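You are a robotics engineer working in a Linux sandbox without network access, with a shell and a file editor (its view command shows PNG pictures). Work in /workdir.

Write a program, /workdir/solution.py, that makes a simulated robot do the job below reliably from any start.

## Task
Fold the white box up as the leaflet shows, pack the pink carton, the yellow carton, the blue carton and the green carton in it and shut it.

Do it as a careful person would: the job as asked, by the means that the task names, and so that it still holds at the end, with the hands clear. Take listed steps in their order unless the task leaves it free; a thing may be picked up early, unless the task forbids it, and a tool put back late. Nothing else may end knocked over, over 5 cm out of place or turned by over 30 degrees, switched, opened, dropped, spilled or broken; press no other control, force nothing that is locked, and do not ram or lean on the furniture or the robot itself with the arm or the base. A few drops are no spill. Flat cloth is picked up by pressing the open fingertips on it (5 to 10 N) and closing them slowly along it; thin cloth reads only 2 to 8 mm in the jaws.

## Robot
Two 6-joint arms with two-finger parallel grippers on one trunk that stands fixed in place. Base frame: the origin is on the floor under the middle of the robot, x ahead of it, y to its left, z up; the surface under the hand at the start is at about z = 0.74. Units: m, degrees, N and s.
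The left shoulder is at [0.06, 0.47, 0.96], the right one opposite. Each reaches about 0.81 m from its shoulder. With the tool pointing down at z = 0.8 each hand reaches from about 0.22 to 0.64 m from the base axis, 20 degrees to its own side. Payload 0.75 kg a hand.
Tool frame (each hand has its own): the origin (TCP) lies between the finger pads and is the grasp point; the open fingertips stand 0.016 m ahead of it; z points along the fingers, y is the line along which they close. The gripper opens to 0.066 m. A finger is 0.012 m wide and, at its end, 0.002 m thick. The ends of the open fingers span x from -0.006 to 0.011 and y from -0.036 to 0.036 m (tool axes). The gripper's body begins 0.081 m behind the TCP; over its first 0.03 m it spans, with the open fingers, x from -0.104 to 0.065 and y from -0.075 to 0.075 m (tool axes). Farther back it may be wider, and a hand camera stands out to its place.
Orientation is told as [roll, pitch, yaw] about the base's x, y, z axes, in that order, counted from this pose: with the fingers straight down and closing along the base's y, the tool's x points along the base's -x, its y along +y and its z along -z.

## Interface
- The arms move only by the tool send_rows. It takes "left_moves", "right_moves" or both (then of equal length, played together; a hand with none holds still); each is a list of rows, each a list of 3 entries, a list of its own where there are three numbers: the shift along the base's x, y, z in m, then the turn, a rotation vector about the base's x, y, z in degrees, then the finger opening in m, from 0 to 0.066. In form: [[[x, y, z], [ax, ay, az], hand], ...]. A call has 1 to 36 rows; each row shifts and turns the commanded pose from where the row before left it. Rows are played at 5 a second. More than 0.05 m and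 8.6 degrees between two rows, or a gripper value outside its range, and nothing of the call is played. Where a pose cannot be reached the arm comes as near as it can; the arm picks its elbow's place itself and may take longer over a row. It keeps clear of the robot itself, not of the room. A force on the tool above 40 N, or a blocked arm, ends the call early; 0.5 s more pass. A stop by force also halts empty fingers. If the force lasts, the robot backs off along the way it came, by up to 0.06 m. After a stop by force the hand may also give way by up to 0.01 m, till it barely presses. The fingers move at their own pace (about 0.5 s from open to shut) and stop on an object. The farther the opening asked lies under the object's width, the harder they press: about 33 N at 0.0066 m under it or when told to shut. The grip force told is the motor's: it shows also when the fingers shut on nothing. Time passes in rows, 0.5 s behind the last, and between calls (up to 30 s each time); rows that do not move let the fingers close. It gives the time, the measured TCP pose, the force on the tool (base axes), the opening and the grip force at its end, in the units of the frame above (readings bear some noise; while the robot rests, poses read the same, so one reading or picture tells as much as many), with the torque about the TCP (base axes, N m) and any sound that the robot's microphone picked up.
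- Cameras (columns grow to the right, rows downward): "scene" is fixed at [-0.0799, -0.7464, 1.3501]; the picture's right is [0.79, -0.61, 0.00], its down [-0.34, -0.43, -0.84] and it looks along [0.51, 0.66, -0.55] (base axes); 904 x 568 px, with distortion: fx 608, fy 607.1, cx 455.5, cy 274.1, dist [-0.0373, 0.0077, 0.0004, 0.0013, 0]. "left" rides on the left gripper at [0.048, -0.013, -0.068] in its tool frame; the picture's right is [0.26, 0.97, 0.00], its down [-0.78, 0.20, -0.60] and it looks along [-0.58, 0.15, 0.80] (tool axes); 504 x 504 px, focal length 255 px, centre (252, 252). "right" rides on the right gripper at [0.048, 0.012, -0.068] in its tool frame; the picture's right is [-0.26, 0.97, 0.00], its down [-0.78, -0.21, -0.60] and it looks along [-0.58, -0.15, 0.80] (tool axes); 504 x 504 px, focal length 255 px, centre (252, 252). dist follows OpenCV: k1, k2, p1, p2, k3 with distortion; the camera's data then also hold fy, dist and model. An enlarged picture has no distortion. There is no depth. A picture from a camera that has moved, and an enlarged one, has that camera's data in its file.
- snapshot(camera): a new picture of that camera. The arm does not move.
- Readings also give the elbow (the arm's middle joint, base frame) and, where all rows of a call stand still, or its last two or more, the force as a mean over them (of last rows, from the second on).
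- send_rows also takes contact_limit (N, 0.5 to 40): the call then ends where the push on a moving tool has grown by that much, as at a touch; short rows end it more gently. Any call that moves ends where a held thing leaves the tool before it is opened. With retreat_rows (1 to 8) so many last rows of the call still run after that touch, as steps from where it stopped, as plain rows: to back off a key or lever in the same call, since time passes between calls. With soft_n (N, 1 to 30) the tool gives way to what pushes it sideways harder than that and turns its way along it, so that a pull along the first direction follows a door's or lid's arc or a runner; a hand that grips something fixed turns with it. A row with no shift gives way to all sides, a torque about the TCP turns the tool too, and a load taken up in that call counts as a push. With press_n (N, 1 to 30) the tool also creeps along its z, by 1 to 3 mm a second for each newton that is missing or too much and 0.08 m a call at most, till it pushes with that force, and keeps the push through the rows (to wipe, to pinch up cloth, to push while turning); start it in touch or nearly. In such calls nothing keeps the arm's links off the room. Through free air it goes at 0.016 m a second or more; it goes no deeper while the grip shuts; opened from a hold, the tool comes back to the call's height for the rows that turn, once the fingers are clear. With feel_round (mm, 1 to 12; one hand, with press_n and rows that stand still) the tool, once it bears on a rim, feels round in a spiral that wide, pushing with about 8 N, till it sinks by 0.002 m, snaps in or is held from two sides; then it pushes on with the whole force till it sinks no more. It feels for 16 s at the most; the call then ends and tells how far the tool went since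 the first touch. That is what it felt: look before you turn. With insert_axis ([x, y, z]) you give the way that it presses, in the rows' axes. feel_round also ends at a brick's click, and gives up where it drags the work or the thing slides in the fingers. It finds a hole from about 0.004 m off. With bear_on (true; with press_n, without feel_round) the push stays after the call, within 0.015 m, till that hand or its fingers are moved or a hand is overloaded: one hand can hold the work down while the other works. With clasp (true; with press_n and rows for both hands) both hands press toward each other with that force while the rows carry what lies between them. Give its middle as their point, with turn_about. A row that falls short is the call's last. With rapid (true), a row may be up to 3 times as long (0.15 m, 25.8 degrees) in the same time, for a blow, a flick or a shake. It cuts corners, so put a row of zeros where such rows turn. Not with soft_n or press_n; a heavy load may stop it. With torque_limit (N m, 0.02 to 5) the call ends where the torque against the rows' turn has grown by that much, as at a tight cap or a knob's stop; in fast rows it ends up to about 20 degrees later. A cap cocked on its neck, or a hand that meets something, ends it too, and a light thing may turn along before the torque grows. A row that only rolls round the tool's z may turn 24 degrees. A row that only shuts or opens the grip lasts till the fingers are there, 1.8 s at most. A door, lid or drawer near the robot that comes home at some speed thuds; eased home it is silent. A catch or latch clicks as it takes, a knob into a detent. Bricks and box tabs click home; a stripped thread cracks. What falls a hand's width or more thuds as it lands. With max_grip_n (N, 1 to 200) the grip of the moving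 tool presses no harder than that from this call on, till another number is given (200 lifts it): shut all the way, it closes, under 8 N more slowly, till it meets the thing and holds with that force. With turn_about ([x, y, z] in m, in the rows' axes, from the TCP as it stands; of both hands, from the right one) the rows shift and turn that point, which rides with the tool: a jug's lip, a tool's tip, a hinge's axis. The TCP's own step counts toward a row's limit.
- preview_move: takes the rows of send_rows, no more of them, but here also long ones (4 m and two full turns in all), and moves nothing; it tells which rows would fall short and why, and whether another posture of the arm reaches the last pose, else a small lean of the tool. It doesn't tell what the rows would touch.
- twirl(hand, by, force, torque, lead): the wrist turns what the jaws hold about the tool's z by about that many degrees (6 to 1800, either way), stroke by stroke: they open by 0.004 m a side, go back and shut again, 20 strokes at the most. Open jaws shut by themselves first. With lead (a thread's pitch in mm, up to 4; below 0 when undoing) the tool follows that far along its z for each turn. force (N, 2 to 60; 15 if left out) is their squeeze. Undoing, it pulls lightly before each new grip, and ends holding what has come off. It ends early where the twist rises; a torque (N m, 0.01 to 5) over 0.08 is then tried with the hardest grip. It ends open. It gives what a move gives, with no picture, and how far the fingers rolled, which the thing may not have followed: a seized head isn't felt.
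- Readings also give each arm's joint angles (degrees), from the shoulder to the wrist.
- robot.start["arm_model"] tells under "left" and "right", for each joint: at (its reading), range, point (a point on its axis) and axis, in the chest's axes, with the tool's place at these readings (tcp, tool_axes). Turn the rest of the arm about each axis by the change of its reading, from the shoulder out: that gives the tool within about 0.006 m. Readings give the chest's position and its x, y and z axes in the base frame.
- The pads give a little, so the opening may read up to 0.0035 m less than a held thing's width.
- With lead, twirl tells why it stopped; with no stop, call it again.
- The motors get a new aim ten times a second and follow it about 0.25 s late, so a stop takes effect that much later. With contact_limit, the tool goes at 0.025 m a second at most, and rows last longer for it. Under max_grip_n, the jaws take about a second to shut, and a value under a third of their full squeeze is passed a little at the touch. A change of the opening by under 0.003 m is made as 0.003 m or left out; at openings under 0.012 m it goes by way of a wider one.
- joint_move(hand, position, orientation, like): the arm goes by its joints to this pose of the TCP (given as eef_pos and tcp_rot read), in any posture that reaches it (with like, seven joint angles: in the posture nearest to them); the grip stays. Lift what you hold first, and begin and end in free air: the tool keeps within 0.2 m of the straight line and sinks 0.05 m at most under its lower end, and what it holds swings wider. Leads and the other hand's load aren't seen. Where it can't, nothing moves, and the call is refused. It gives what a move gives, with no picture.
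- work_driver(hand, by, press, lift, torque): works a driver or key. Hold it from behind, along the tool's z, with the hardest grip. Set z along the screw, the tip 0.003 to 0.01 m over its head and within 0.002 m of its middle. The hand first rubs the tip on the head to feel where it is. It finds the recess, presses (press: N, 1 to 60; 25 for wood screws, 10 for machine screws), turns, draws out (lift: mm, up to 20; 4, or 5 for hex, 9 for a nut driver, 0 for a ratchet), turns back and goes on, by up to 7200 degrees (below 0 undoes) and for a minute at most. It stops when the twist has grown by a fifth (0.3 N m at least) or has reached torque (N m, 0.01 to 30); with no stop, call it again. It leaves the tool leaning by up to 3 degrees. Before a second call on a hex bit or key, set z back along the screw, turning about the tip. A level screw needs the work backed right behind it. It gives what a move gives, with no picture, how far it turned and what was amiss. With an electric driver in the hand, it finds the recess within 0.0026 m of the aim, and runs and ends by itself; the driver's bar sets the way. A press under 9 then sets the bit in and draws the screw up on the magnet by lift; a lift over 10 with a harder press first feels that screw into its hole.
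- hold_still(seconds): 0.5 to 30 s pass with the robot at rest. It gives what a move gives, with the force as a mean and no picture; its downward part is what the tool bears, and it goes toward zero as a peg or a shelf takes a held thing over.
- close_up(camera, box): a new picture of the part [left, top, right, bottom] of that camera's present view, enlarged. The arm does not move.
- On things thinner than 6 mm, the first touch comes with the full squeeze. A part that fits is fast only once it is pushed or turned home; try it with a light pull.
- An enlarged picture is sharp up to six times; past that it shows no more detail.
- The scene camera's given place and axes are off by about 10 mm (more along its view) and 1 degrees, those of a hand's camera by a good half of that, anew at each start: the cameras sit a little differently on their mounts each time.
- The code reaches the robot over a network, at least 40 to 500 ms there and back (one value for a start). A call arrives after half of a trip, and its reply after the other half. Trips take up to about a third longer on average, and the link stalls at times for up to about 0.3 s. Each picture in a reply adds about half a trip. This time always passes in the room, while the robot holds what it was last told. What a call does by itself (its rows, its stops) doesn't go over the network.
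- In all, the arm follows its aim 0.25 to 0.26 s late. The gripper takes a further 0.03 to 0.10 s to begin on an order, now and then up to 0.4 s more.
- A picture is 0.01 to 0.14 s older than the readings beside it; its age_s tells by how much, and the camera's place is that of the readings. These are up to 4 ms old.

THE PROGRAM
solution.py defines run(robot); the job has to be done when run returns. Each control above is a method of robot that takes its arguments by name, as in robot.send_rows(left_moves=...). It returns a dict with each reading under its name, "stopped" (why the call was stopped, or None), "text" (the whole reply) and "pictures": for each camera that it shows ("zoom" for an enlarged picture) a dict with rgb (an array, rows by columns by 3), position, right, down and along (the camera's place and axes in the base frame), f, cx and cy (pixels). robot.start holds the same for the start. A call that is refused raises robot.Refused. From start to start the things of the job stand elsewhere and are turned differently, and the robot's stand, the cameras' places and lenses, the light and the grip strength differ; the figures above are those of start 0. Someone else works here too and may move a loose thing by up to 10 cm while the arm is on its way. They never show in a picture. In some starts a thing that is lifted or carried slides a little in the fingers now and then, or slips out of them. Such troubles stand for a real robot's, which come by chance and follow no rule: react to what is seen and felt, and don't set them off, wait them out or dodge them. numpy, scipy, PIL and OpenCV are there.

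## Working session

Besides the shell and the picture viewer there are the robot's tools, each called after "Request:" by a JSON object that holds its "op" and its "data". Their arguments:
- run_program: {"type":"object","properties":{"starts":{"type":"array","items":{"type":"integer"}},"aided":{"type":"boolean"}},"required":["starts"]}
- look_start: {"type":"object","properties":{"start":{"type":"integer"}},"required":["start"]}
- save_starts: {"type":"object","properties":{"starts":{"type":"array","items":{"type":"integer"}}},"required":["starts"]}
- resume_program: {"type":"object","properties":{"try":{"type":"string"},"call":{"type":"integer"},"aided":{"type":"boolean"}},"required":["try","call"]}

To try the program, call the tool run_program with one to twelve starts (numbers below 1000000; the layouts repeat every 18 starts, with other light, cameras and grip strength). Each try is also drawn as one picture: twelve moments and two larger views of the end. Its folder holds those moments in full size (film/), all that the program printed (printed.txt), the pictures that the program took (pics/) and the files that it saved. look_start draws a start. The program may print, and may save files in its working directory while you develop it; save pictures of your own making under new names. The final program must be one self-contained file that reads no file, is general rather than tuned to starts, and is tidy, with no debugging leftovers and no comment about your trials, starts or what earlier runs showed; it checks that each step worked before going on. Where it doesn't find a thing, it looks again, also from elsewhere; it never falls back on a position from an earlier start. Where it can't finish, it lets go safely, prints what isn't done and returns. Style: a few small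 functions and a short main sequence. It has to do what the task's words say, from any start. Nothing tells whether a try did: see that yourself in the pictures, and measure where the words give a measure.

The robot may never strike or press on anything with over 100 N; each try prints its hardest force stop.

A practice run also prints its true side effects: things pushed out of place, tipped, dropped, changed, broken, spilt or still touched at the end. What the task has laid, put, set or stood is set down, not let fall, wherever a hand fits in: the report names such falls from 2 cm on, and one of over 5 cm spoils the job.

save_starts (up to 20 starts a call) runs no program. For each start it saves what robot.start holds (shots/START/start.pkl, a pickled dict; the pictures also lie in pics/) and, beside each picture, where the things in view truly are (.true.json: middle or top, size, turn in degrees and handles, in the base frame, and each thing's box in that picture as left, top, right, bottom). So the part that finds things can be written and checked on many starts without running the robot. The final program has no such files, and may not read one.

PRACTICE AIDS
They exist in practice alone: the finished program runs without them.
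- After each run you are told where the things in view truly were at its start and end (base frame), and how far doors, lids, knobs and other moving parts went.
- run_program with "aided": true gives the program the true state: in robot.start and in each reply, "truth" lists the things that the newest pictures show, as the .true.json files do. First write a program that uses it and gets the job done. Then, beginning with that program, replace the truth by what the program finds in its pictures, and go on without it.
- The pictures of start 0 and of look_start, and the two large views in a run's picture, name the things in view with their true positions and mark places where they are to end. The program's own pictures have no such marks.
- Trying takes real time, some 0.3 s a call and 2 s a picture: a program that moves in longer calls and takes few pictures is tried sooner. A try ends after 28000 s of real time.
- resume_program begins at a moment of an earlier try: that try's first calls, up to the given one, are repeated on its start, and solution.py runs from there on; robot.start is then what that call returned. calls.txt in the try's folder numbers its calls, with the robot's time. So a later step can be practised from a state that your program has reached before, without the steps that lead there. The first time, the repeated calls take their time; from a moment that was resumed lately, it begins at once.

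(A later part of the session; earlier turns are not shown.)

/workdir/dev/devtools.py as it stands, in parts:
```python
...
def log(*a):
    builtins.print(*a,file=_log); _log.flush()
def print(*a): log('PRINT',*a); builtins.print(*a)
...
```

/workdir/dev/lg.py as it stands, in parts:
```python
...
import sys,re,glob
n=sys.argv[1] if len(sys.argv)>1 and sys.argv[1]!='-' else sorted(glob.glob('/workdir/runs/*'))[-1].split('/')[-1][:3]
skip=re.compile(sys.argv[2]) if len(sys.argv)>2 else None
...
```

```bash
cd /workdir; for s in 16 15; do echo "=== $s"; sed -n '/SHUT_LID/,$p' runs/080_start$s/log.txt | sed 's/white box //g' | cut -c1-330 | python3 -c "
import sys,re
for l in sys.stdin:
    l=re.sub(r' +',' ',l.rstrip())
    if l.startswith('look'):
        a,b,c=(l.split('|')+['',''])[:3]; f=lambda s:' '.join(w for w in s.split() if w.split('=')[0] in('bw','l','lf','llw','rlw')); l=a+'|'+f(b)+' |'+f(c)
    else: l=' '.join(w for w in l.split() if '=' not in w or w.split('=')[0] in('bw','l','lf','llw','rlw','ls','rs'))
    print(l[:190])
"; done
```

```text
=== 16
SHUT_LID t1114
SLIDE_BOX t1114 [358.4 -48.7 195.2] -> [ 380. -160. 172.]
look94 r t1123 ok 0.85/108 [357.6 -49.1 740.2 195.1] err [ 1.6 -2.1] 0 |lf=71 llw=99 rlw=95 |rlw=95.0
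look95 r t1134 ok 0.85/185 [ 380.1 -158.6 740.1 172. ] err [ 1.1 -1.6] -0 |lf=73 llw=98 rlw=95 |llw=98.7 lf=73.3 rlw=95.0
look96 l t1146 ok 0.78/111 [ 380.2 -159.3 740.1 171.7] err [ 1.2 -2.3] -0 |lf=73 llw=98 rlw=95 |llw=98.7 lf=73.3 rlw=95.0
pin [-2.3 3.3 15.4] [-2.2 1.6 -1.4]
look97 r t1151 ok 0.84/45 [ 380.3 -158.9 740.1 171.9] err [ 0.3 -1.9] -0 |lf=72 llw=98 rlw=95 |llw=98.7 lf=73.3
lifted t1159 o [-115.5 177.1] i [-117.5 178.6] l 37 F [-2 2 -1] g 2/11 llw=98.6 ls=88.9 l=13.7 lf=74.0 rlw=95.0 rs=88.9 [ 380 -157 742] 172.0
let go t1165 o [-174.3 129.6] i [-210.6 130.7] l 2 F [ 0 0 -2] g 36/0 llw=98.6 ls=88.9 l=-0.7 lf=73.5 rlw=95.0 rs=88.9 [ 380 -158 741] 172.0
raised t1177 o [ -3.8 161.9] i [ -3.8 161.9] l -43 F [-2 3 1] g 0/25 bw=83.5 llw=98.6 l=10.3 lf=73.4 rlw=95.0 rs=88.9 [ 380 -158 742] 172.0
SABOTAGE
sab t1186 o [96.1 96.9] i [96.1 96.9] l -16 F [-14 9 22] g 0/25 bw=90.1 llw=98.6 ls=88.9 l=66.0 lf=72.2 rs=88.9 [ 385 -157 741] 174.0
look98 r t1204 FAIL 0.38/204 [ 366.2 -140.3 740.1 178.7] err [ 3.2 -6.3] -1 |bw=90 l=66 lf=90 llw=90 rlw=90 |bw=64.4 l=51.4 lf=72.4 rlw=94.8
look99 r t1208 FAIL 0.61/171 [ 367.5 -134.3 740.1 180.3] err [ 2.5 -0.3] 0 |bw=92 l=65 lf=90 llw=90 rlw=90 |bw=49.5 l=41.8 lf=72.4 rlw=94.8
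look100 r t1214 FAIL 0.57/273 [ 367.1 -173.5 740.1 180.4] err [ 2.1 -39.5] 0 |bw=90 l=4 lf=90 llw=90 rlw=89 |bw=49.5 l=41.8 lf=72.4 rlw=94.8
look101 r t1223 ok 0.82/135 [ 365.6 -133.9 740.1 180.4] err [0.6 0.1] 0 |bw=94 l=83 lf=90 llw=90 rlw=90 |llw=98.5 l=41.8 lf=72.4 rlw=94.8
SHUT_LID t1223
SLIDE_BOX t1223 [ 365.6 -133.9 180.4] -> [ 380. -160. 172.]
look102 r t1234 ok 0.82/43 [ 365.8 -132.7 740.1 180.3] err [0.8 1.3] 0 |bw=52 l=45 lf=72 llw=98 rlw=95 |bw=49.5 l=41.8
look103 r t1245 ok 0.79/204 [ 378.4 -162.4 740.1 171.9] err [ 1.4 -0.4] -0 |bw=45 l=42 lf=72 llw=99 rlw=95 |bw=46.8 llw=98.7 l=40.5 rlw=94.8
look104 l t1258 ok 0.71/106 [ 379.5 -164.1 740.1 171.6] err [ 2.5 -2.1] -0 |bw=45 l=41 lf=72 llw=99 rlw=95 |bw=46.8 llw=98.7 l=40.5 rlw=94.8
pin [-2.8 4.8 17. ] [-2.8 -0.4 -0. ]
raised t1273 o [ -3.9 161.7] i [ -3.9 161.7] l -43 F [-1 2 1] g 0/25 bw=58.5 llw=98.6 l=45.0 lf=72.4 rlw=94.8 rs=88.9 [ 378 -162 741] 172.0
h34/100 t1285 o [140.2 116.4] i [ 85. 115.9] l -0 F [-1 1 1] g 55/1 bw=82.9 llw=94.6 ls=89.3 l=61.7 rlw=92.1 rs=89.5 [ 388 -159 741] 178.0
h29/112 t1287 o [139.1 103.2] i [ 86.4 106.2] l 3 F [0 2 2] g 53/1 bw=83.8 llw=94.6 ls=89.3 l=65.1 rlw=92.1 rs=89.5 [ 388 -159 741] 178.0
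h24/116 t1288 o [139.1 90. ] i [86.7 96.5] l 7 F [1 1 3] g 53/2 bw=84.7 llw=94.6 ls=89.3 l=69.1 rlw=92.1 rs=89.5 [ 388 -159 741] 178.0
h19/118 t1289 o [139.8 77.6] i [88.3 89. ] l 12 F [3 1 3] g 53/2 bw=85.4 llw=94.6 ls=89.3 l=73.2 rlw=92.1 rs=89.5 [ 388 -159 741] 178.0
h15/116 t1290 o [141.3 66.4] i [90.8 81.7] l 17 F [1 1 4] g 53/2 bw=86.1 llw=94.6 ls=89.3 l=77.2 rlw=92.1 rs=89.5 [ 387 -159 741] 178.0
h12/112 t1292 o [143.5 57.2] i [90.3 75.9] l 19 F [2 1 4] g 56/1 bw=86.4 llw=94.6 ls=89.3 l=80.3 rlw=92.1 rs=89.5 [ 387 -159 741] 178.0
STOP t1294 stopped in row 7 (right hand): the force on the tool passed its limit at 48 [] r [ 426.2 -140.7 843.9] [-3.2 -2.3 1.5]
PRINT Trying again: the right hand cannot get where it is needed.
look105 r t1312 FAIL 0.62/238 [ 393. -159.1 740.1 176.6] err [ 2. -1.1] -0 |bw=33 l=58 lf=72 llw=99 rlw=104 |bw=10.5 l=88.2 lf=87.2 rlw=92.1
look106 r t1321 ok 0.83/208 [ 391.6 -159.2 740.2 176.8] err [ 0.6 -1.2] 1 |bw=27 l=50 lf=75 llw=95 rlw=95 |bw=27.2 llw=94.6 l=49.3 lf=74.3
SHUT_LID t1321
SLIDE_BOX t1321 [ 391.6 -159.2 176.8] -> [ 380. -190. 172.]
look107 r t1330 ok 0.78/46 [ 392.5 -159.7 740.2 176.4] err [ 1.5 -1.7] 0 |bw=27 l=50 lf=74 llw=95 rlw=95 |bw=27.2 l=49.3
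look108 r t1341 ok 0.84/231 [ 381.3 -189.2 740.2 170.7] err [ 1.3 -1.2] -0 |bw=27 l=48 lf=75 llw=95 rlw=91 |bw=26.9 llw=94.6 l=48.7 lf=74.1 rlw=92.1
look109 l t1350 ok 0.76/108 [ 380.5 -189.5 740.2 170.7] err [ 0.5 -1.5] -0 |bw=28 l=48 lf=75 llw=95 rlw=91 |llw=94.6 l=48.7 lf=74.1 rlw=92.1
pin [-1.8 3.4 15.5] [-2.1 0.8 -1.5]
raised t1366 o [ -3.5 160.3] i [ -3.5 160.3] l -43 F [0 2 1] g 0/26 llw=94.6 l=62.1 lf=74.1 rlw=92.1 rs=89.5 [ 380 -188 741] 171.0
h34/100 t1379 o [119.6 127.7] i [ 64.2 127.8] l 0 F [-14 -5 18] g 56/8 llw=95.3 ls=88.9 l=58.5 lf=128.7 rs=89.5 [ 408 -173 741] -171.0
STOP t1380 stopped in row 3 (right hand): the force on the tool passed its limit at 42 [] r [ 453.4 -188.7 865.4] [1. 2. 0.3]
PRINT Trying again: the right hand cannot get where it is needed.
look110 r t1398 FAIL 0.33/106 [ 364.8 -187.7 740.1 180.2] err [-47.2 -28.7] -8 |bw=83 l=45 lf=75 llw=95 rlw=91 |bw=28.0 llw=98.7 l=49.0 lf=74.2 rlw=95.0
look111 r t1406 FAIL 0.49/231 [ 418.6 -203.7 740.2 188.1] err [ 6.6 -44.7] 0 |bw=40 l=50 lf=75 llw=95 rlw=95 |bw=28.0 llw=98.7 l=49.0 lf=74.2 rlw=95.0
look112 r t1415 ok 0.82/388 [ 414.4 -159.8 740.2 188.1] err [ 2.4 -0.8] 0 |bw=27 l=50 lf=75 llw=95 rlw=93 |bw=28.0 llw=98.7 l=49.0 lf=74.2 rlw=95.0
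SHUT_LID t1415
SLIDE_BOX t1415 [ 414.4 -159.8 188.1] -> [ 430. -200. 164.]
look113 r t1423 ok 0.73/51 [ 412.3 -160.5 740.1 188.1] err [ 0.3 -1.5] 0 |bw=27 l=50 lf=75 llw=95 rlw=93 |bw=28.0 l=49.0
look114 r t1434 ok 0.84/218 [ 431.3 -200.3 740.1 163.6] err [ 1.3 -1.3] -0 |bw=28 l=49 lf=74 llw=96 rlw=93 |bw=27.8 llw=98.7 l=48.8 lf=74.1 rlw=95.0
look115 l t1445 ok 0.86/105 [ 431.1 -200.4 740.1 163.6] err [ 1.1 -1.4] -0 |bw=28 l=49 lf=74 llw=96 rlw=94 |llw=98.7 l=48.8 lf=74.1 rlw=95.0
pin [-1.4 1.3 16.5] [-2.8 -1. 0.2]
raised t1460 o [ -3.5 160.1] i [ -3.5 160.1] l -43 F [0 2 0] g 0/26 llw=98.7 l=62.1 lf=74.1 rlw=95.0 rs=91.4 [ 430 -199 741] 164.0
STOP t1472 stopped in row 12 (right hand): the held thing left the tool; the commanded [] r [ 498.8 -206.3 872.9] [-1.3 -1.9 5.8]
h34/100 t1476 o [127.2 130.1] i [ 72.9 129.3] l -1 F [-11 -4 9] g 54/6 llw=108.7 ls=90.4 l=60.1 lf=124.3 rs=91.5 [ 458 -186 742] -180.0
h29/112 t1478 o [130.6 124.6] i [ 75.7 126.9] l 2 F [-14 -5 23] g 55/7 llw=111.6 ls=91.2 l=60.4 lf=124.2 rs=91.5 [ 458 -185 741] -180.0
STOP t1479 stopped in row 3 (right hand): the force on the tool passed its limit at 42 [] r [ 499.6 -197.8 864.8] [ 0.2 -0.2 6.9]
PRINT Trying again: the right hand cannot get where it is needed.
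STOP t1481 stopped in row 4 (right hand): the held thing left the tool; the commanded [] l [405.9 -99.1 832.6] [-2.9 3.2 1.2]
look116 r t1498 ok 0.83/286 [ 465.7 -176. 740.1 179. ] err [ 1.7 -1. ] -0 |bw=29 l=47 lf=74 llw=97 rlw=95 |bw=27.7 l=48.7 lf=74.2 rlw=95.0
SHUT_LID t1498
SLIDE_BOX t1498 [ 465.7 -176. 179. ] -> [ 370. -130. 172.]
look117 r t1510 ok 0.73/52 [ 464.4 -176.7 740.1 178.9] err [ 0.4 -1.7] -0 |bw=29 l=47 lf=74 llw=97 rlw=95 |bw=27.7 l=48.7 lf=74.2
look118 r t1522 ok 0.87/231 [ 369.9 -128.5 740.1 171.9] err [ 0.9 -1.5] -0 |bw=29 l=47 lf=75 llw=98 rlw=94 |bw=27.5 llw=98.7 l=48.5 lf=74.1 rlw=95.0
look119 l t1533 ok 0.76/104 [ 369.2 -128.9 740.1 171.8] err [ 0.2 -1.9] -0 |bw=29 l=47 lf=75 llw=98 rlw=94 |llw=98.7 l=48.5 lf=74.1 rlw=95.0
pin [-1.2 2.6 14.6] [-2.2 2.1 -2.1]
raised t1548 o [ -3.7 161.2] i [ -3.7 161.2] l -43 F [-1 1 0] g 0/23 llw=98.7 l=62.0 lf=74.1 rlw=95.0 rs=91.3 [ 369 -128 741] 172.0
STOP t1560 stopped in row 12 (right hand): the held thing left the tool; the commanded [] r [ 435.1 -121.8 875.2] [-0.9 -0.6 5.4]
STOP t1561 stopped in row 1 (right hand): the held thing left the tool; the commanded [] l [323.4 -41.2 799.2] [0.4 1.8 2.2]
STOP t1566 stopped in row 3 (right hand): the held thing left the tool; the commanded [] r [415. -98.3 861.6] [-1.4 0.1 1.5]
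h34/100 t1568 o [142.2 120.5] i [ 88.8 119.7] l -1 F [ 3 -1 2] g 53/1 llw=138.1 ls=91.4 l=67.8 lf=101.4 rlw=137.9 rs=91.4 [ 389 -118 741] -174.0
h29/112 t1569 o [140. 112.9] i [ 86.6 115.3] l 3 F [-2 3 4] g 53/0 llw=144.8 ls=91.4 l=73.7 lf=104.5 rlw=144.5 rs=91.4 [ 389 -118 741] -174.0
h24/116 t1570 o [139.9 93.9] i [ 86.8 100.3] l 7 F [-1 4 6] g 53/0 llw=161.1 ls=91.4 l=88.6 lf=104.8 rlw=160.5 rs=91.4 [ 389 -118 741] -174.0
h19/118 t1572 o [138.6 76.1] i [86.6 87.9] l 13 F [-1 3 3] g 53/1 llw=168.1 ls=91.4 l=95.6 lf=114.7 rlw=167.6 rs=91.4 [ 389 -118 741] -174.0
h15/116 t1573 o [139.5 66.5] i [88.3 81.5] l 16 F [-2 3 3] g 53/2 llw=171.8 ls=91.4 l=99.2 lf=115.4 rlw=171.3 rs=91.4 [ 389 -119 741] -174.0
h12/112 t1575 o [142.6 59.1] i [89. 77.8] l 19 F [2 1 5] g 57/1 llw=172.0 ls=91.5 l=99.6 lf=112.1 rs=91.4 [ 389 -119 741] -174.0
shut t1579 o [161.6 85. ] i [98.2 67.8] l -15 F [-6 8 22] g 66/0 llw=172.0 ls=91.5 l=95.8 lf=79.0 rlw=172.0 rs=91.5 [ 389 -119 741] -174.0
look120 r t1596 FAIL 0.13/111 [ 357.7 -121.9 740.1 172.5] err [ 8.7 -7.9] -9 |bw=91 l=78 lf=90 llw=90 rlw=90 |bw=37.9 l=58.6 lf=74.3 rlw=103.4
look121 r t1601 FAIL 0.65/235 [ 348.1 -106.2 740.1 176.6] err [ 2.1 -0.2] 1 |bw=96 l=84 lf=90 llw=90 rlw=90 |bw=38.6 llw=103.4 l=59.2 lf=74.2 rlw=103.3
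look122 r t1605 FAIL 0.62/262 [ 346.6 -133.1 740.1 176.8] err [ 0.6 -27.1] 1 |bw=87 l=54 lf=90 llw=90 rlw=90 |bw=38.6 llw=103.4 l=59.2 lf=74.2 rlw=103.3
look123 r t1611 FAIL 0.54/118 [ 264.8 -137. 740.1 177.1] err [-81.2 -31. ] 1 |bw=89 l=43 lf=90 llw=90 rlw=90 |llw=103.4 l=59.2 lf=74.2 rlw=103.3
look124 r t1620 FAIL 0.70/57 [312.2 -70.3 740.1 176.8] err [-33.8 35.7] 1 |bw=90 l=60 lf=90 llw=90 rlw=90 |bw=38.6 llw=103.4 l=59.2 lf=74.2
PRINT The lid is not seen to be shut.
PRINT Not done: the lid is not shut.
=== 15
SHUT_LID t1113
SLIDE_BOX t1113 [337.1 -88.1 199.9] -> [ 330. -110. 180.]
look93 r t1124 ok 0.72/52 [336.6 -87.4 739.4 200. ] err [ 1.6 -1.4] 0 |lf=69 llw=95 rlw=100 |
look94 r t1134 ok 0.77/153 [ 331.7 -112.2 739.4 180.5] err [ 1.7 -1.2] 0 |lf=69 llw=95 rlw=100 |llw=94.8
look95 l t1146 ok 0.91/111 [ 332.2 -111. 739.4 180.3] err [ 2.2 -0. ] 0 |lf=69 llw=95 rlw=100 |llw=94.8 lf=68.9 rlw=100.0
pin [-1.6 2.7 12.9] [-1.3 3.2 -4.1]
look96 r t1150 ok 0.79/55 [ 331.8 -111.7 739.4 180.1] err [ 1.8 -0.7] 0 |lf=67 llw=95 rlw=100 |llw=94.8 lf=68.9 rlw=100.0
lifted t1159 o [-115.9 181.2] i [-117.9 182.4] l 32 F [-2 3 0] g 2/11 llw=94.8 ls=89.0 l=13.3 lf=67.9 rlw=100.0 rs=88.9 [ 331 -111 742] -179.0
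let go t1165 o [-181. 131.2] i [-217.3 129.3] l -3 F [ 1 0 -2] g 36/0 llw=94.8 ls=89.0 l=-0.7 lf=68.3 rlw=100.0 rs=88.9 [ 331 -111 741] -179.0
raised t1177 o [ -3.6 160. ] i [ -3.6 160. ] l -43 F [-1 2 1] g 0/22 bw=83.8 llw=94.8 l=10.2 lf=68.3 rlw=100.0 rs=88.9 [ 331 -111 742] -179.0
SABOTAGE
sab t1187 o [97.6 86.9] i [97.6 86.9] l -16 F [-1 0 2] g 0/21 llw=94.8 ls=89.0 l=72.4 lf=62.5 rlw=99.9 rs=88.9 [ 335 -113 741] -177.0
look97 r t1205 FAIL 0.17/226 [ 337.4 -100.5 739.4 180.4] err [ 16.4 -11.5] -14 |bw=91 l=81 lf=90 llw=90 rlw=90 |l=40.4 lf=58.8 rlw=99.7
look98 r t1208 FAIL 0.38/273 [321.9 -90.5 739.4 193.6] err [ 0.9 -1.5] -0 |bw=90 l=39 lf=90 llw=90 rlw=91 |llw=94.6 l=40.4 lf=58.8 rlw=99.7
look99 r t1215 FAIL 0.45/184 [320.9 -89.4 739.4 193.6] err [-0.1 -0.4] -0 |bw=93 l=80 lf=90 llw=90 rlw=90 |bw=46.2 llw=94.6 l=40.4 lf=58.8 rlw=99.7
look100 r t1222 FAIL 0.76/109 [322. -88.9 739.4 193.5] err [1. 0.1] -0 |bw=94 l=82 lf=90 llw=90 rlw=90 |bw=46.2 llw=94.6 l=40.4 lf=58.8 rlw=99.7
look101 r t1230 FAIL 0.60/140 [322.1 -88.9 739.4 193.5] err [1.1 0.1] -1 |bw=94 l=74 lf=90 llw=90 rlw=90 |llw=94.6 l=40.4 lf=58.8 rlw=99.7
PRINT The lid is not seen to be shut.
SHUT_LID t1230
look102 l t1243 FAIL 0.11/112 [ 325.8 -108.6 739.4 179.9] err [ 4.8 -19.6] -14 |bw=52 l=45 lf=67 llw=95 rlw=100 |l=40.4 lf=58.8 rlw=99.7
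pin [ 1.5 -1.8 13.4] [-0.2 -1.1 -2.2]
raised t1258 o [ -0.3 161.9] i [ -0.3 161.9] l -43 F [-2 2 1] g 0/21 bw=51.7 llw=94.6 l=41.4 lf=58.8 rlw=99.7 rs=88.9 [321 -89 742] -166.0
h34/100 t1271 o [139.5 122. ] i [ 85.7 121.5] l -1 F [-3 3 8] g 54/3 llw=92.4 ls=88.9 l=56.2 lf=130.6 rlw=96.2 rs=89.2 [321 -88 741] -166.0
h29/112 t1273 o [136.6 107.9] i [ 82.5 110.8] l 3 F [ 0 -2 13] g 54/4 llw=92.4 ls=88.9 l=56.8 lf=138.1 rlw=96.8 rs=89.8 [321 -88 741] -166.0
h24/116 t1274 o [139.1 100.8] i [ 84.9 107.3] l 7 F [-4 3 23] g 55/5 llw=94.3 ls=89.5 l=58.3 lf=139.2 rlw=100.7 rs=90.9 [321 -88 741] -166.0
h19/118 t1276 o [145.4 85. ] i [89.4 97.1] l 12 F [ 4 -4 23] g 57/17 llw=96.2 ls=90.3 l=63.1 lf=139.5 rlw=104.7 rs=91.4 [321 -88 741] -166.0
h15/116 t1277 o [148.5 75.7] i [93.1 91.6] l 16 F [ 3 -2 28] g 58/18 llw=95.5 ls=90.3 l=67.1 lf=139.2 rlw=104.3 rs=91.4 [321 -88 741] -166.0
h12/112 t1279 o [153.4 67.5] i [96.4 86.2] l 18 F [ 9 -4 32] g 60/18 llw=94.6 ls=90.3 l=70.9 lf=138.2 rlw=103.4 rs=91.4 [321 -89 741] -166.0
STOP t1280 stopped in row 4 (right hand): the force on the tool passed its limit at 56 [] r [371.4 -73.5 825.6] [-1.9 -2.9 0.5]
PRINT Trying again: the right hand cannot get where it is needed.
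look103 r t1299 FAIL 0.49/170 [323. -84.2 739.4 189.5] err [ 4. -0.2] 0 |bw=104 l=47 lf=67 llw=95 rlw=100 |bw=47.4 llw=94.0 l=41.2 lf=81.5 rlw=99.9
look104 r t1306 ok 0.55/223 [320.7 -85.1 739.4 189.3] err [ 1.7 -1.1] 0 |bw=46 l=42 lf=67 llw=95 rlw=100 |bw=44.1 l=44.8 lf=93.4 rlw=99.9
SHUT_LID t1306
SLIDE_BOX t1306 [320.7 -85.1 189.3] -> [ 330. -140. 180.]
look105 r t1316 ok 0.71/70 [320.5 -84.9 739.4 189.3] err [ 1.5 -0.9] 0 |bw=47 l=42 lf=67 llw=91 rlw=100 |bw=43.2 llw=94.0 l=41.9
look106 r t1329 FAIL 0.49/230 [ 330.3 -141.7 739.4 179.1] err [ 1.3 -1.7] 0 |bw=47 l=42 lf=66 llw=91 rlw=99 |bw=28.1 llw=94.0 l=57.8 lf=124.8 rlw=99.8
look107 r t1333 ok 0.78/172 [ 330.8 -141.1 739.4 179.1] err [ 1.8 -1.1] 0 |bw=46 l=42 lf=67 llw=91 rlw=100 |llw=94.0 l=40.8 rlw=99.8
look108 l t1343 ok 0.91/105 [ 331.6 -140.4 739.4 179.2] err [ 2.6 -0.4] 0 |bw=47 l=42 lf=67 llw=91 rlw=100 |llw=94.0 l=40.8 rlw=99.8
pin [-1.1 2.5 12.5] [-1.6 4.1 -4.7]
raised t1358 o [ -5.7 163.4] i [ -5.7 163.4] l -43 F [-1 2 1] g 0/19 bw=57.7 llw=94.0 l=45.5 lf=81.6 rlw=99.8 rs=91.4 [ 329 -140 741] 179.0
h34/100 t1371 o [137.2 115.8] i [ 83.8 116. ] l 0 F [0 2 2] g 53/1 bw=83.1 llw=93.9 ls=90.9 l=62.7 rlw=99.8 rs=91.4 [ 332 -139 741] -179.0
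h29/112 t1373 o [137.4 102. ] i [ 84.1 105.2] l 3 F [-1 2 2] g 53/1 bw=84.1 llw=93.8 ls=90.9 l=66.7 rlw=99.8 rs=91.4 [ 332 -139 741] -179.0
h24/116 t1374 o [138.1 89.1] i [85.1 95.8] l 7 F [-1 1 1] g 53/2 bw=85.0 llw=93.6 ls=90.9 l=70.8 rlw=99.6 rs=91.4 [ 332 -139 741] -179.0
h19/118 t1376 o [141.1 75.5] i [88.9 87. ] l 12 F [0 3 1] g 53/0 bw=85.8 llw=93.6 ls=90.9 l=75.4 rlw=99.4 rs=91.4 [ 332 -139 741] -179.0
h15/116 t1377 o [141.8 66.4] i [90.6 81.6] l 17 F [-1 2 2] g 53/1 bw=86.2 llw=93.6 ls=90.9 l=78.3 rlw=99.2 rs=91.4 [ 332 -139 741] -179.0
h12/112 t1378 o [143.6 57.7] i [89.9 76.5] l 19 F [-1 3 2] g 57/1 bw=86.6 llw=93.6 ls=90.9 l=81.0 rlw=99.2 rs=91.4 [ 332 -139 741] -179.0
shut t1382 o [153.4 70.4] i [89.4 54.4] l -14 F [-1 0 2] g 66/0 bw=90.4 llw=93.6 ls=90.8 l=91.3 rlw=99.1 rs=91.4 [ 332 -139 741] -179.0
look109 r t1400 ok 0.75/230 [ 335.3 -140.1 739.4 181.5] err [ 3.3 -1.1] -1 |bw=88 l=89 lf=90 llw=90 rlw=90 |bw=87.4 l=88.8 lf=90.2 rlw=99.1
```

```bash
cd /workdir && cat > dev/ev.py <<'E'
"""ev.py rundir... : the events of runs, briefly"""
import sys,re,glob
for pat in sys.argv[1:]:
  for d in sorted(glob.glob('/workdir/runs/'+pat+'*')) if '_start' not in pat else ['/workdir/runs/'+pat]:
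    print('=====',d.split('/')[-1]); out=[]; L=[re.sub(r' +',' ',l.strip()) for l in open(d+'/log.txt')]
    for i,l in enumerate(L):
        w=l.split()
        if not w: continue
        if l.startswith('STOP'):
            out.append('(held)' if 'held thing' in l else '\n  '+l[:170]+'\n')
        elif l.startswith('PRINT'): out.append('\n  '+l+'\n')
        elif l.startswith('look'):
            if 'FAIL' in l: out.append('[%s FAIL %s]'%(w[0],w[4]))
            elif i and re.match(r'peel|sw|ear|f87|STOP',L[i-1]) and 'NAME' in dir():
                m=re.search(r'\b%s=(-?\d+)'%NAME,l.split('|')[1]); t=re.search(r'\b%s=(-?\d+)'%NAME,l.split('|')[2])
                out.append('=%s'%(m[1] if m else 0)+('(true %s)'%t[1] if t and m and abs(int(t[1])-int(m[1]))>3 else ''))
        elif re.match('FOLD_|RAISE|LOCK|PACK|SHUT',l):
            NAME=''.join(x[0] for x in w[2:]) or 'fw'; out.append('| %s@%s'%(NAME if l[0]=='F' else w[0][:5]+(w[2][0] if len(w)>2 else ''),w[1][1:]))
        elif l.startswith('SLIDE'): out.append('S'+re.sub(r'\.|\s+(?=\])|(?<=\[)\s+','',l.split('->')[1].strip()).replace(' ',','))
        elif l.startswith(('TIGHT','NUDGE','SABOT')): out.append(l[:22])
        elif l.startswith('SOUND'): out.append(l.split("'")[3])
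        elif l.startswith('sw'): out.append(w[0].split('/')[0])
        elif l.startswith('peel'): out.append('p')
        elif l.startswith('second'): out.append(' '.join(x for x in w if x[:3] in('wt=','iw=')))
    print(' '.join(out))
E
python3 dev/ev.py 080; grep -n -B3 -A12 "PACK.*yellow" runs/080_start5/log.txt | cut -c1-200 | grep -v "^.*look" | head -40
```

```text
===== 080_start15
| ls@64 p =22 p =40 sw146 =78 sw139 =80 | rs@167 S[400,-170,188] p =23 p =39 sw144 [look30 FAIL 0.53/276] | lfe@268 S[330,-190,172] =87 | rfe@329 S[380,-170,172] =90 | lbe@386 =88 | rbe@428 =89 | iw@468 S[350,-180,172] p =22(true 16) p =35 sw126 =67 | RAISE@559 S[320,-130,188] =40 | LOCK_@622 S[340,-100,196] click, click iw=95.9 wt=83.2 | llw@725 p =17 p =27 sw156 =69 sw167 =94 | rlw@836 p =5 (held) p =23 p (held) =47 sw161 =88 sw171 =100 | lf@956 p =28 sw126 =69 | PACKp@1004 | PACKy@1029 | PACKb@1058 | PACKg@1086 | SHUT_@1113 S[330,-110,180] SABOTAGE [look97 FAIL 0.17/226] [look98 FAIL 0.38/273] [look99 FAIL 0.45/184] [look100 FAIL 0.76/109] [look101 FAIL 0.60/140] 
  PRINT The lid is not seen to be shut.
 | SHUT_@1230 [look102 FAIL 0.11/112] 
  STOP t1280 stopped in row 4 (right hand): the force on the tool passed its limit at 56 [] r [371.4 -73.5 825.6] [-1.9 -2.9 0.5]
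 
  PRINT Trying again: the right hand cannot get where it is needed.
 [look103 FAIL 0.49/170] | SHUT_@1306 S[330,-140,180] [look106 FAIL 0.49/230]
===== 080_start16
| ls@58 p =24 p =43 (held) sw133 =72 sw139 =80 | rs@156 p =26 sw79 =43 sw138 =80 | lfe@241 S[370,-230,156] =88 | rfe@300 S[380,-190,172] =89 | lbe@354 =87 | rbe@394 S[400,-200,180] =89 | iw@454 p =21(true 16) p =34 sw116 =60(true 56) | RAISE@524 S[380,-130,204] =39 | RAISE@581 =45 | LOCK_@608 S[410,-80,204] TIGHT 0 -2 9 (held) (held) (held) click, click iw=97.0 wt=82.2 | llw@700 S[410,-80,188] p =0 p =29 sw161 =85 sw173 =98 | rlw@833 (held) p =23 p =42 (held) sw93 =88 sw161 =94 | lf@933 p =27 sw125 =72 | PACKp@986 S[360,-50,196] | PACKy@1032 | PACKb@1059 | PACKg@1086 | SHUT_@1114 S[380,-160,172] SABOTAGE [look98 FAIL 0.38/204] [look99 FAIL 0.61/171] [look100 FAIL 0.57/273] | SHUT_@1223 S[380,-160,172] 
  STOP t1294 stopped in row 7 (right hand): the force on the tool passed its limit at 48 [] r [ 426.2 -140.7 843.9] [-3.2 -2.3 1.5]
 
  PRINT Trying again: the right hand cannot get where it is needed.
 [look105 FAIL 0.62/238] | SHUT_@1321 S[380,-190,172] 
  STOP t1380 stopped in row 3 (right hand): the force on the tool passed its limit at 42 [] r [ 453.4 -188.7 865.4] [1. 2. 0.3]
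 
  PRINT Trying again: the right hand cannot get where it is needed.
 [look110 FAIL 0.33/106] [look111 FAIL 0.49/231] | SHUT_@1415 S[430,-200,164] (held) 
  STOP t1479 stopped in row 3 (right hand): the force on the tool passed its limit at 42 [] r [ 499.6 -197.8 864.8] [ 0.2 -0.2 6.9]
 
  PRINT Trying again: the right hand cannot get where it is needed.
 (held) =90 | SHUT_@1498 S[370,-130,172] (held) (held) (held) [look120 FAIL 0.13/111] [look121 FAIL 0.65/235] [look122 FAIL 0.62/262] [look123 FAIL 0.54/118] [look124 FAIL 0.70/57] 
  PRINT The lid is not seen to be shut.
 
  PRINT Not done: the lid is not shut.

===== 080_start5
| rs@64 p =25 sw151 
  STOP t117 ["row 4 (row 4: the arm can't take that pose from this posture; short by 0.004 m and 2.0 degrees)"] r [ 517.6 -193.8 749.4] [-0.2 1. 20.3]
 
  PRINT Trying again: the right hand cannot get where it is needed.
 sw145 =81 S[410,-300,59] S[410,-300,99] S[400,-300,139] | ls@219 (held) p =18 p =37 (held) sw88 =68 sw142 =82 | lfe@329 S[360,-230,156] =90 | rfe@394 S[430,-170,204] =89 | lbe@455 S[370,-170,172] =88 | rbe@511 S[380,-170,188] =91 | iw@576 p =20(true 15) p =35(true 30) sw136 =58 | RAISE@652 S[360,-120,196] =41 | LOCK_@720 S[410,-70,204] TIGHT 0 -2 17 (held) (held) =90 click, click iw=91.5 wt=89.0 | llw@824 S[390,-80,188] 
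  STOP t857 ["row 13 (row 13: the arm can't take that pose from this posture; short by 0.003 m and 2.0 degrees)"] r [ 521.1 -278.2 758.6] [-5.1 -0.6 25.7]
 
  PRINT Trying again: the right hand cannot get where it is needed.
 (held) p =46 (held) sw138 =83 sw162 =93 | rlw@955 p =27 sw156 =87 sw172 =98 | lf@1044 p =27 sw123 =69 | PACKp@1098 S[360,-50,196] | PACKy@1148 
  PRINT Trying again: the yellow carton is not to be seen.
 | PACKb@1207 | PACKg@1231 | SHUT_@1253 S[380,-140,172] [look112 FAIL 0.65/197]
===== 080_start9
NUDGE [ 514. -250.] 4. | ls@71 p =9 p =31 (held) sw99 =70 sw138 =79 | rs@173 S[390,-100,172] p =11 p =30 sw142 =78 sw137 =81 | lfe@292 S[350,-230,164] =89 | rfe@350 S[360,-90,164] =90 | lbe@407 =87 | rbe@449 S[390,-180,180] =90 | iw@510 p =23(true 18) p =37 sw116 =60 | RAISE@578 S[320,-110,180] =40 | RAISE@637 =47 | LOCK_@662 S[340,-60,180] click, click iw=92.4 wt=87.0 | llw@763 p =20 p =47 sw160 (held) =88 sw170 =97 | rlw@873 S[330,-60,196] p =20 p (held) =42 sw155 =89 sw160 =94 | lf@983 (held) p =24 p =41 sw122 =68 | PACKp@1054 | PACKy@1089 | PACKb@1137 | PACKg@1166 | SHUT_@1187 S[330,-110,180] [look109 FAIL 0.60/189] [look110 FAIL 0.60/198] | SHUT_@1298
190-grip t1137 [530.4  81.3 751. ] [-2.1  1.  -3.6] [-1.6  1.5  0.2] g 37.3/6 (array([533.,  89., 760.]), -11.0)
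191-down t1144 [402.4 -69.6 752.6] [-2.6 -0.3  0. ] [-0.3  0.4  0.4] g 37.3/6 (array([404., -69., 761.]), -73.0)
192-carton pink Carton(centre=array([403.8, -73.9, 757.5]), yaw=np.float64(105.73476159397202), size=array([56, 38, 22]), misfit=np.float64(0.6076853920957377))
193:PACK t1148 yellow
194-carton yellow Carton(centre=array([604.5, 131.1, 757.5]), yaw=np.float64(-20.663471727771796), size=array([56, 38, 22]), misfit=np.float64(0.9508899293888567))
195-grip t1158 [599.  131.2 752.2] [-1.8 -1.3 -2.3] [-0.8  0.6  3.3] g 37.3/6 (array([597., 140., 760.]), -20.0)
196-down t1165 [327.7 -94.4 753.5] [-0.7 -1.9  1. ] [ 1.  -1.2  0.7] g 37.3/5 (array([329., -92., 759.]), -73.0)
197-carton yellow None
198-carton yellow None
199-carton yellow None
200-carton yellow None
201-carton yellow None
202-carton yellow None
203-carton yellow None
204-carton yellow None
205-carton yellow None
```

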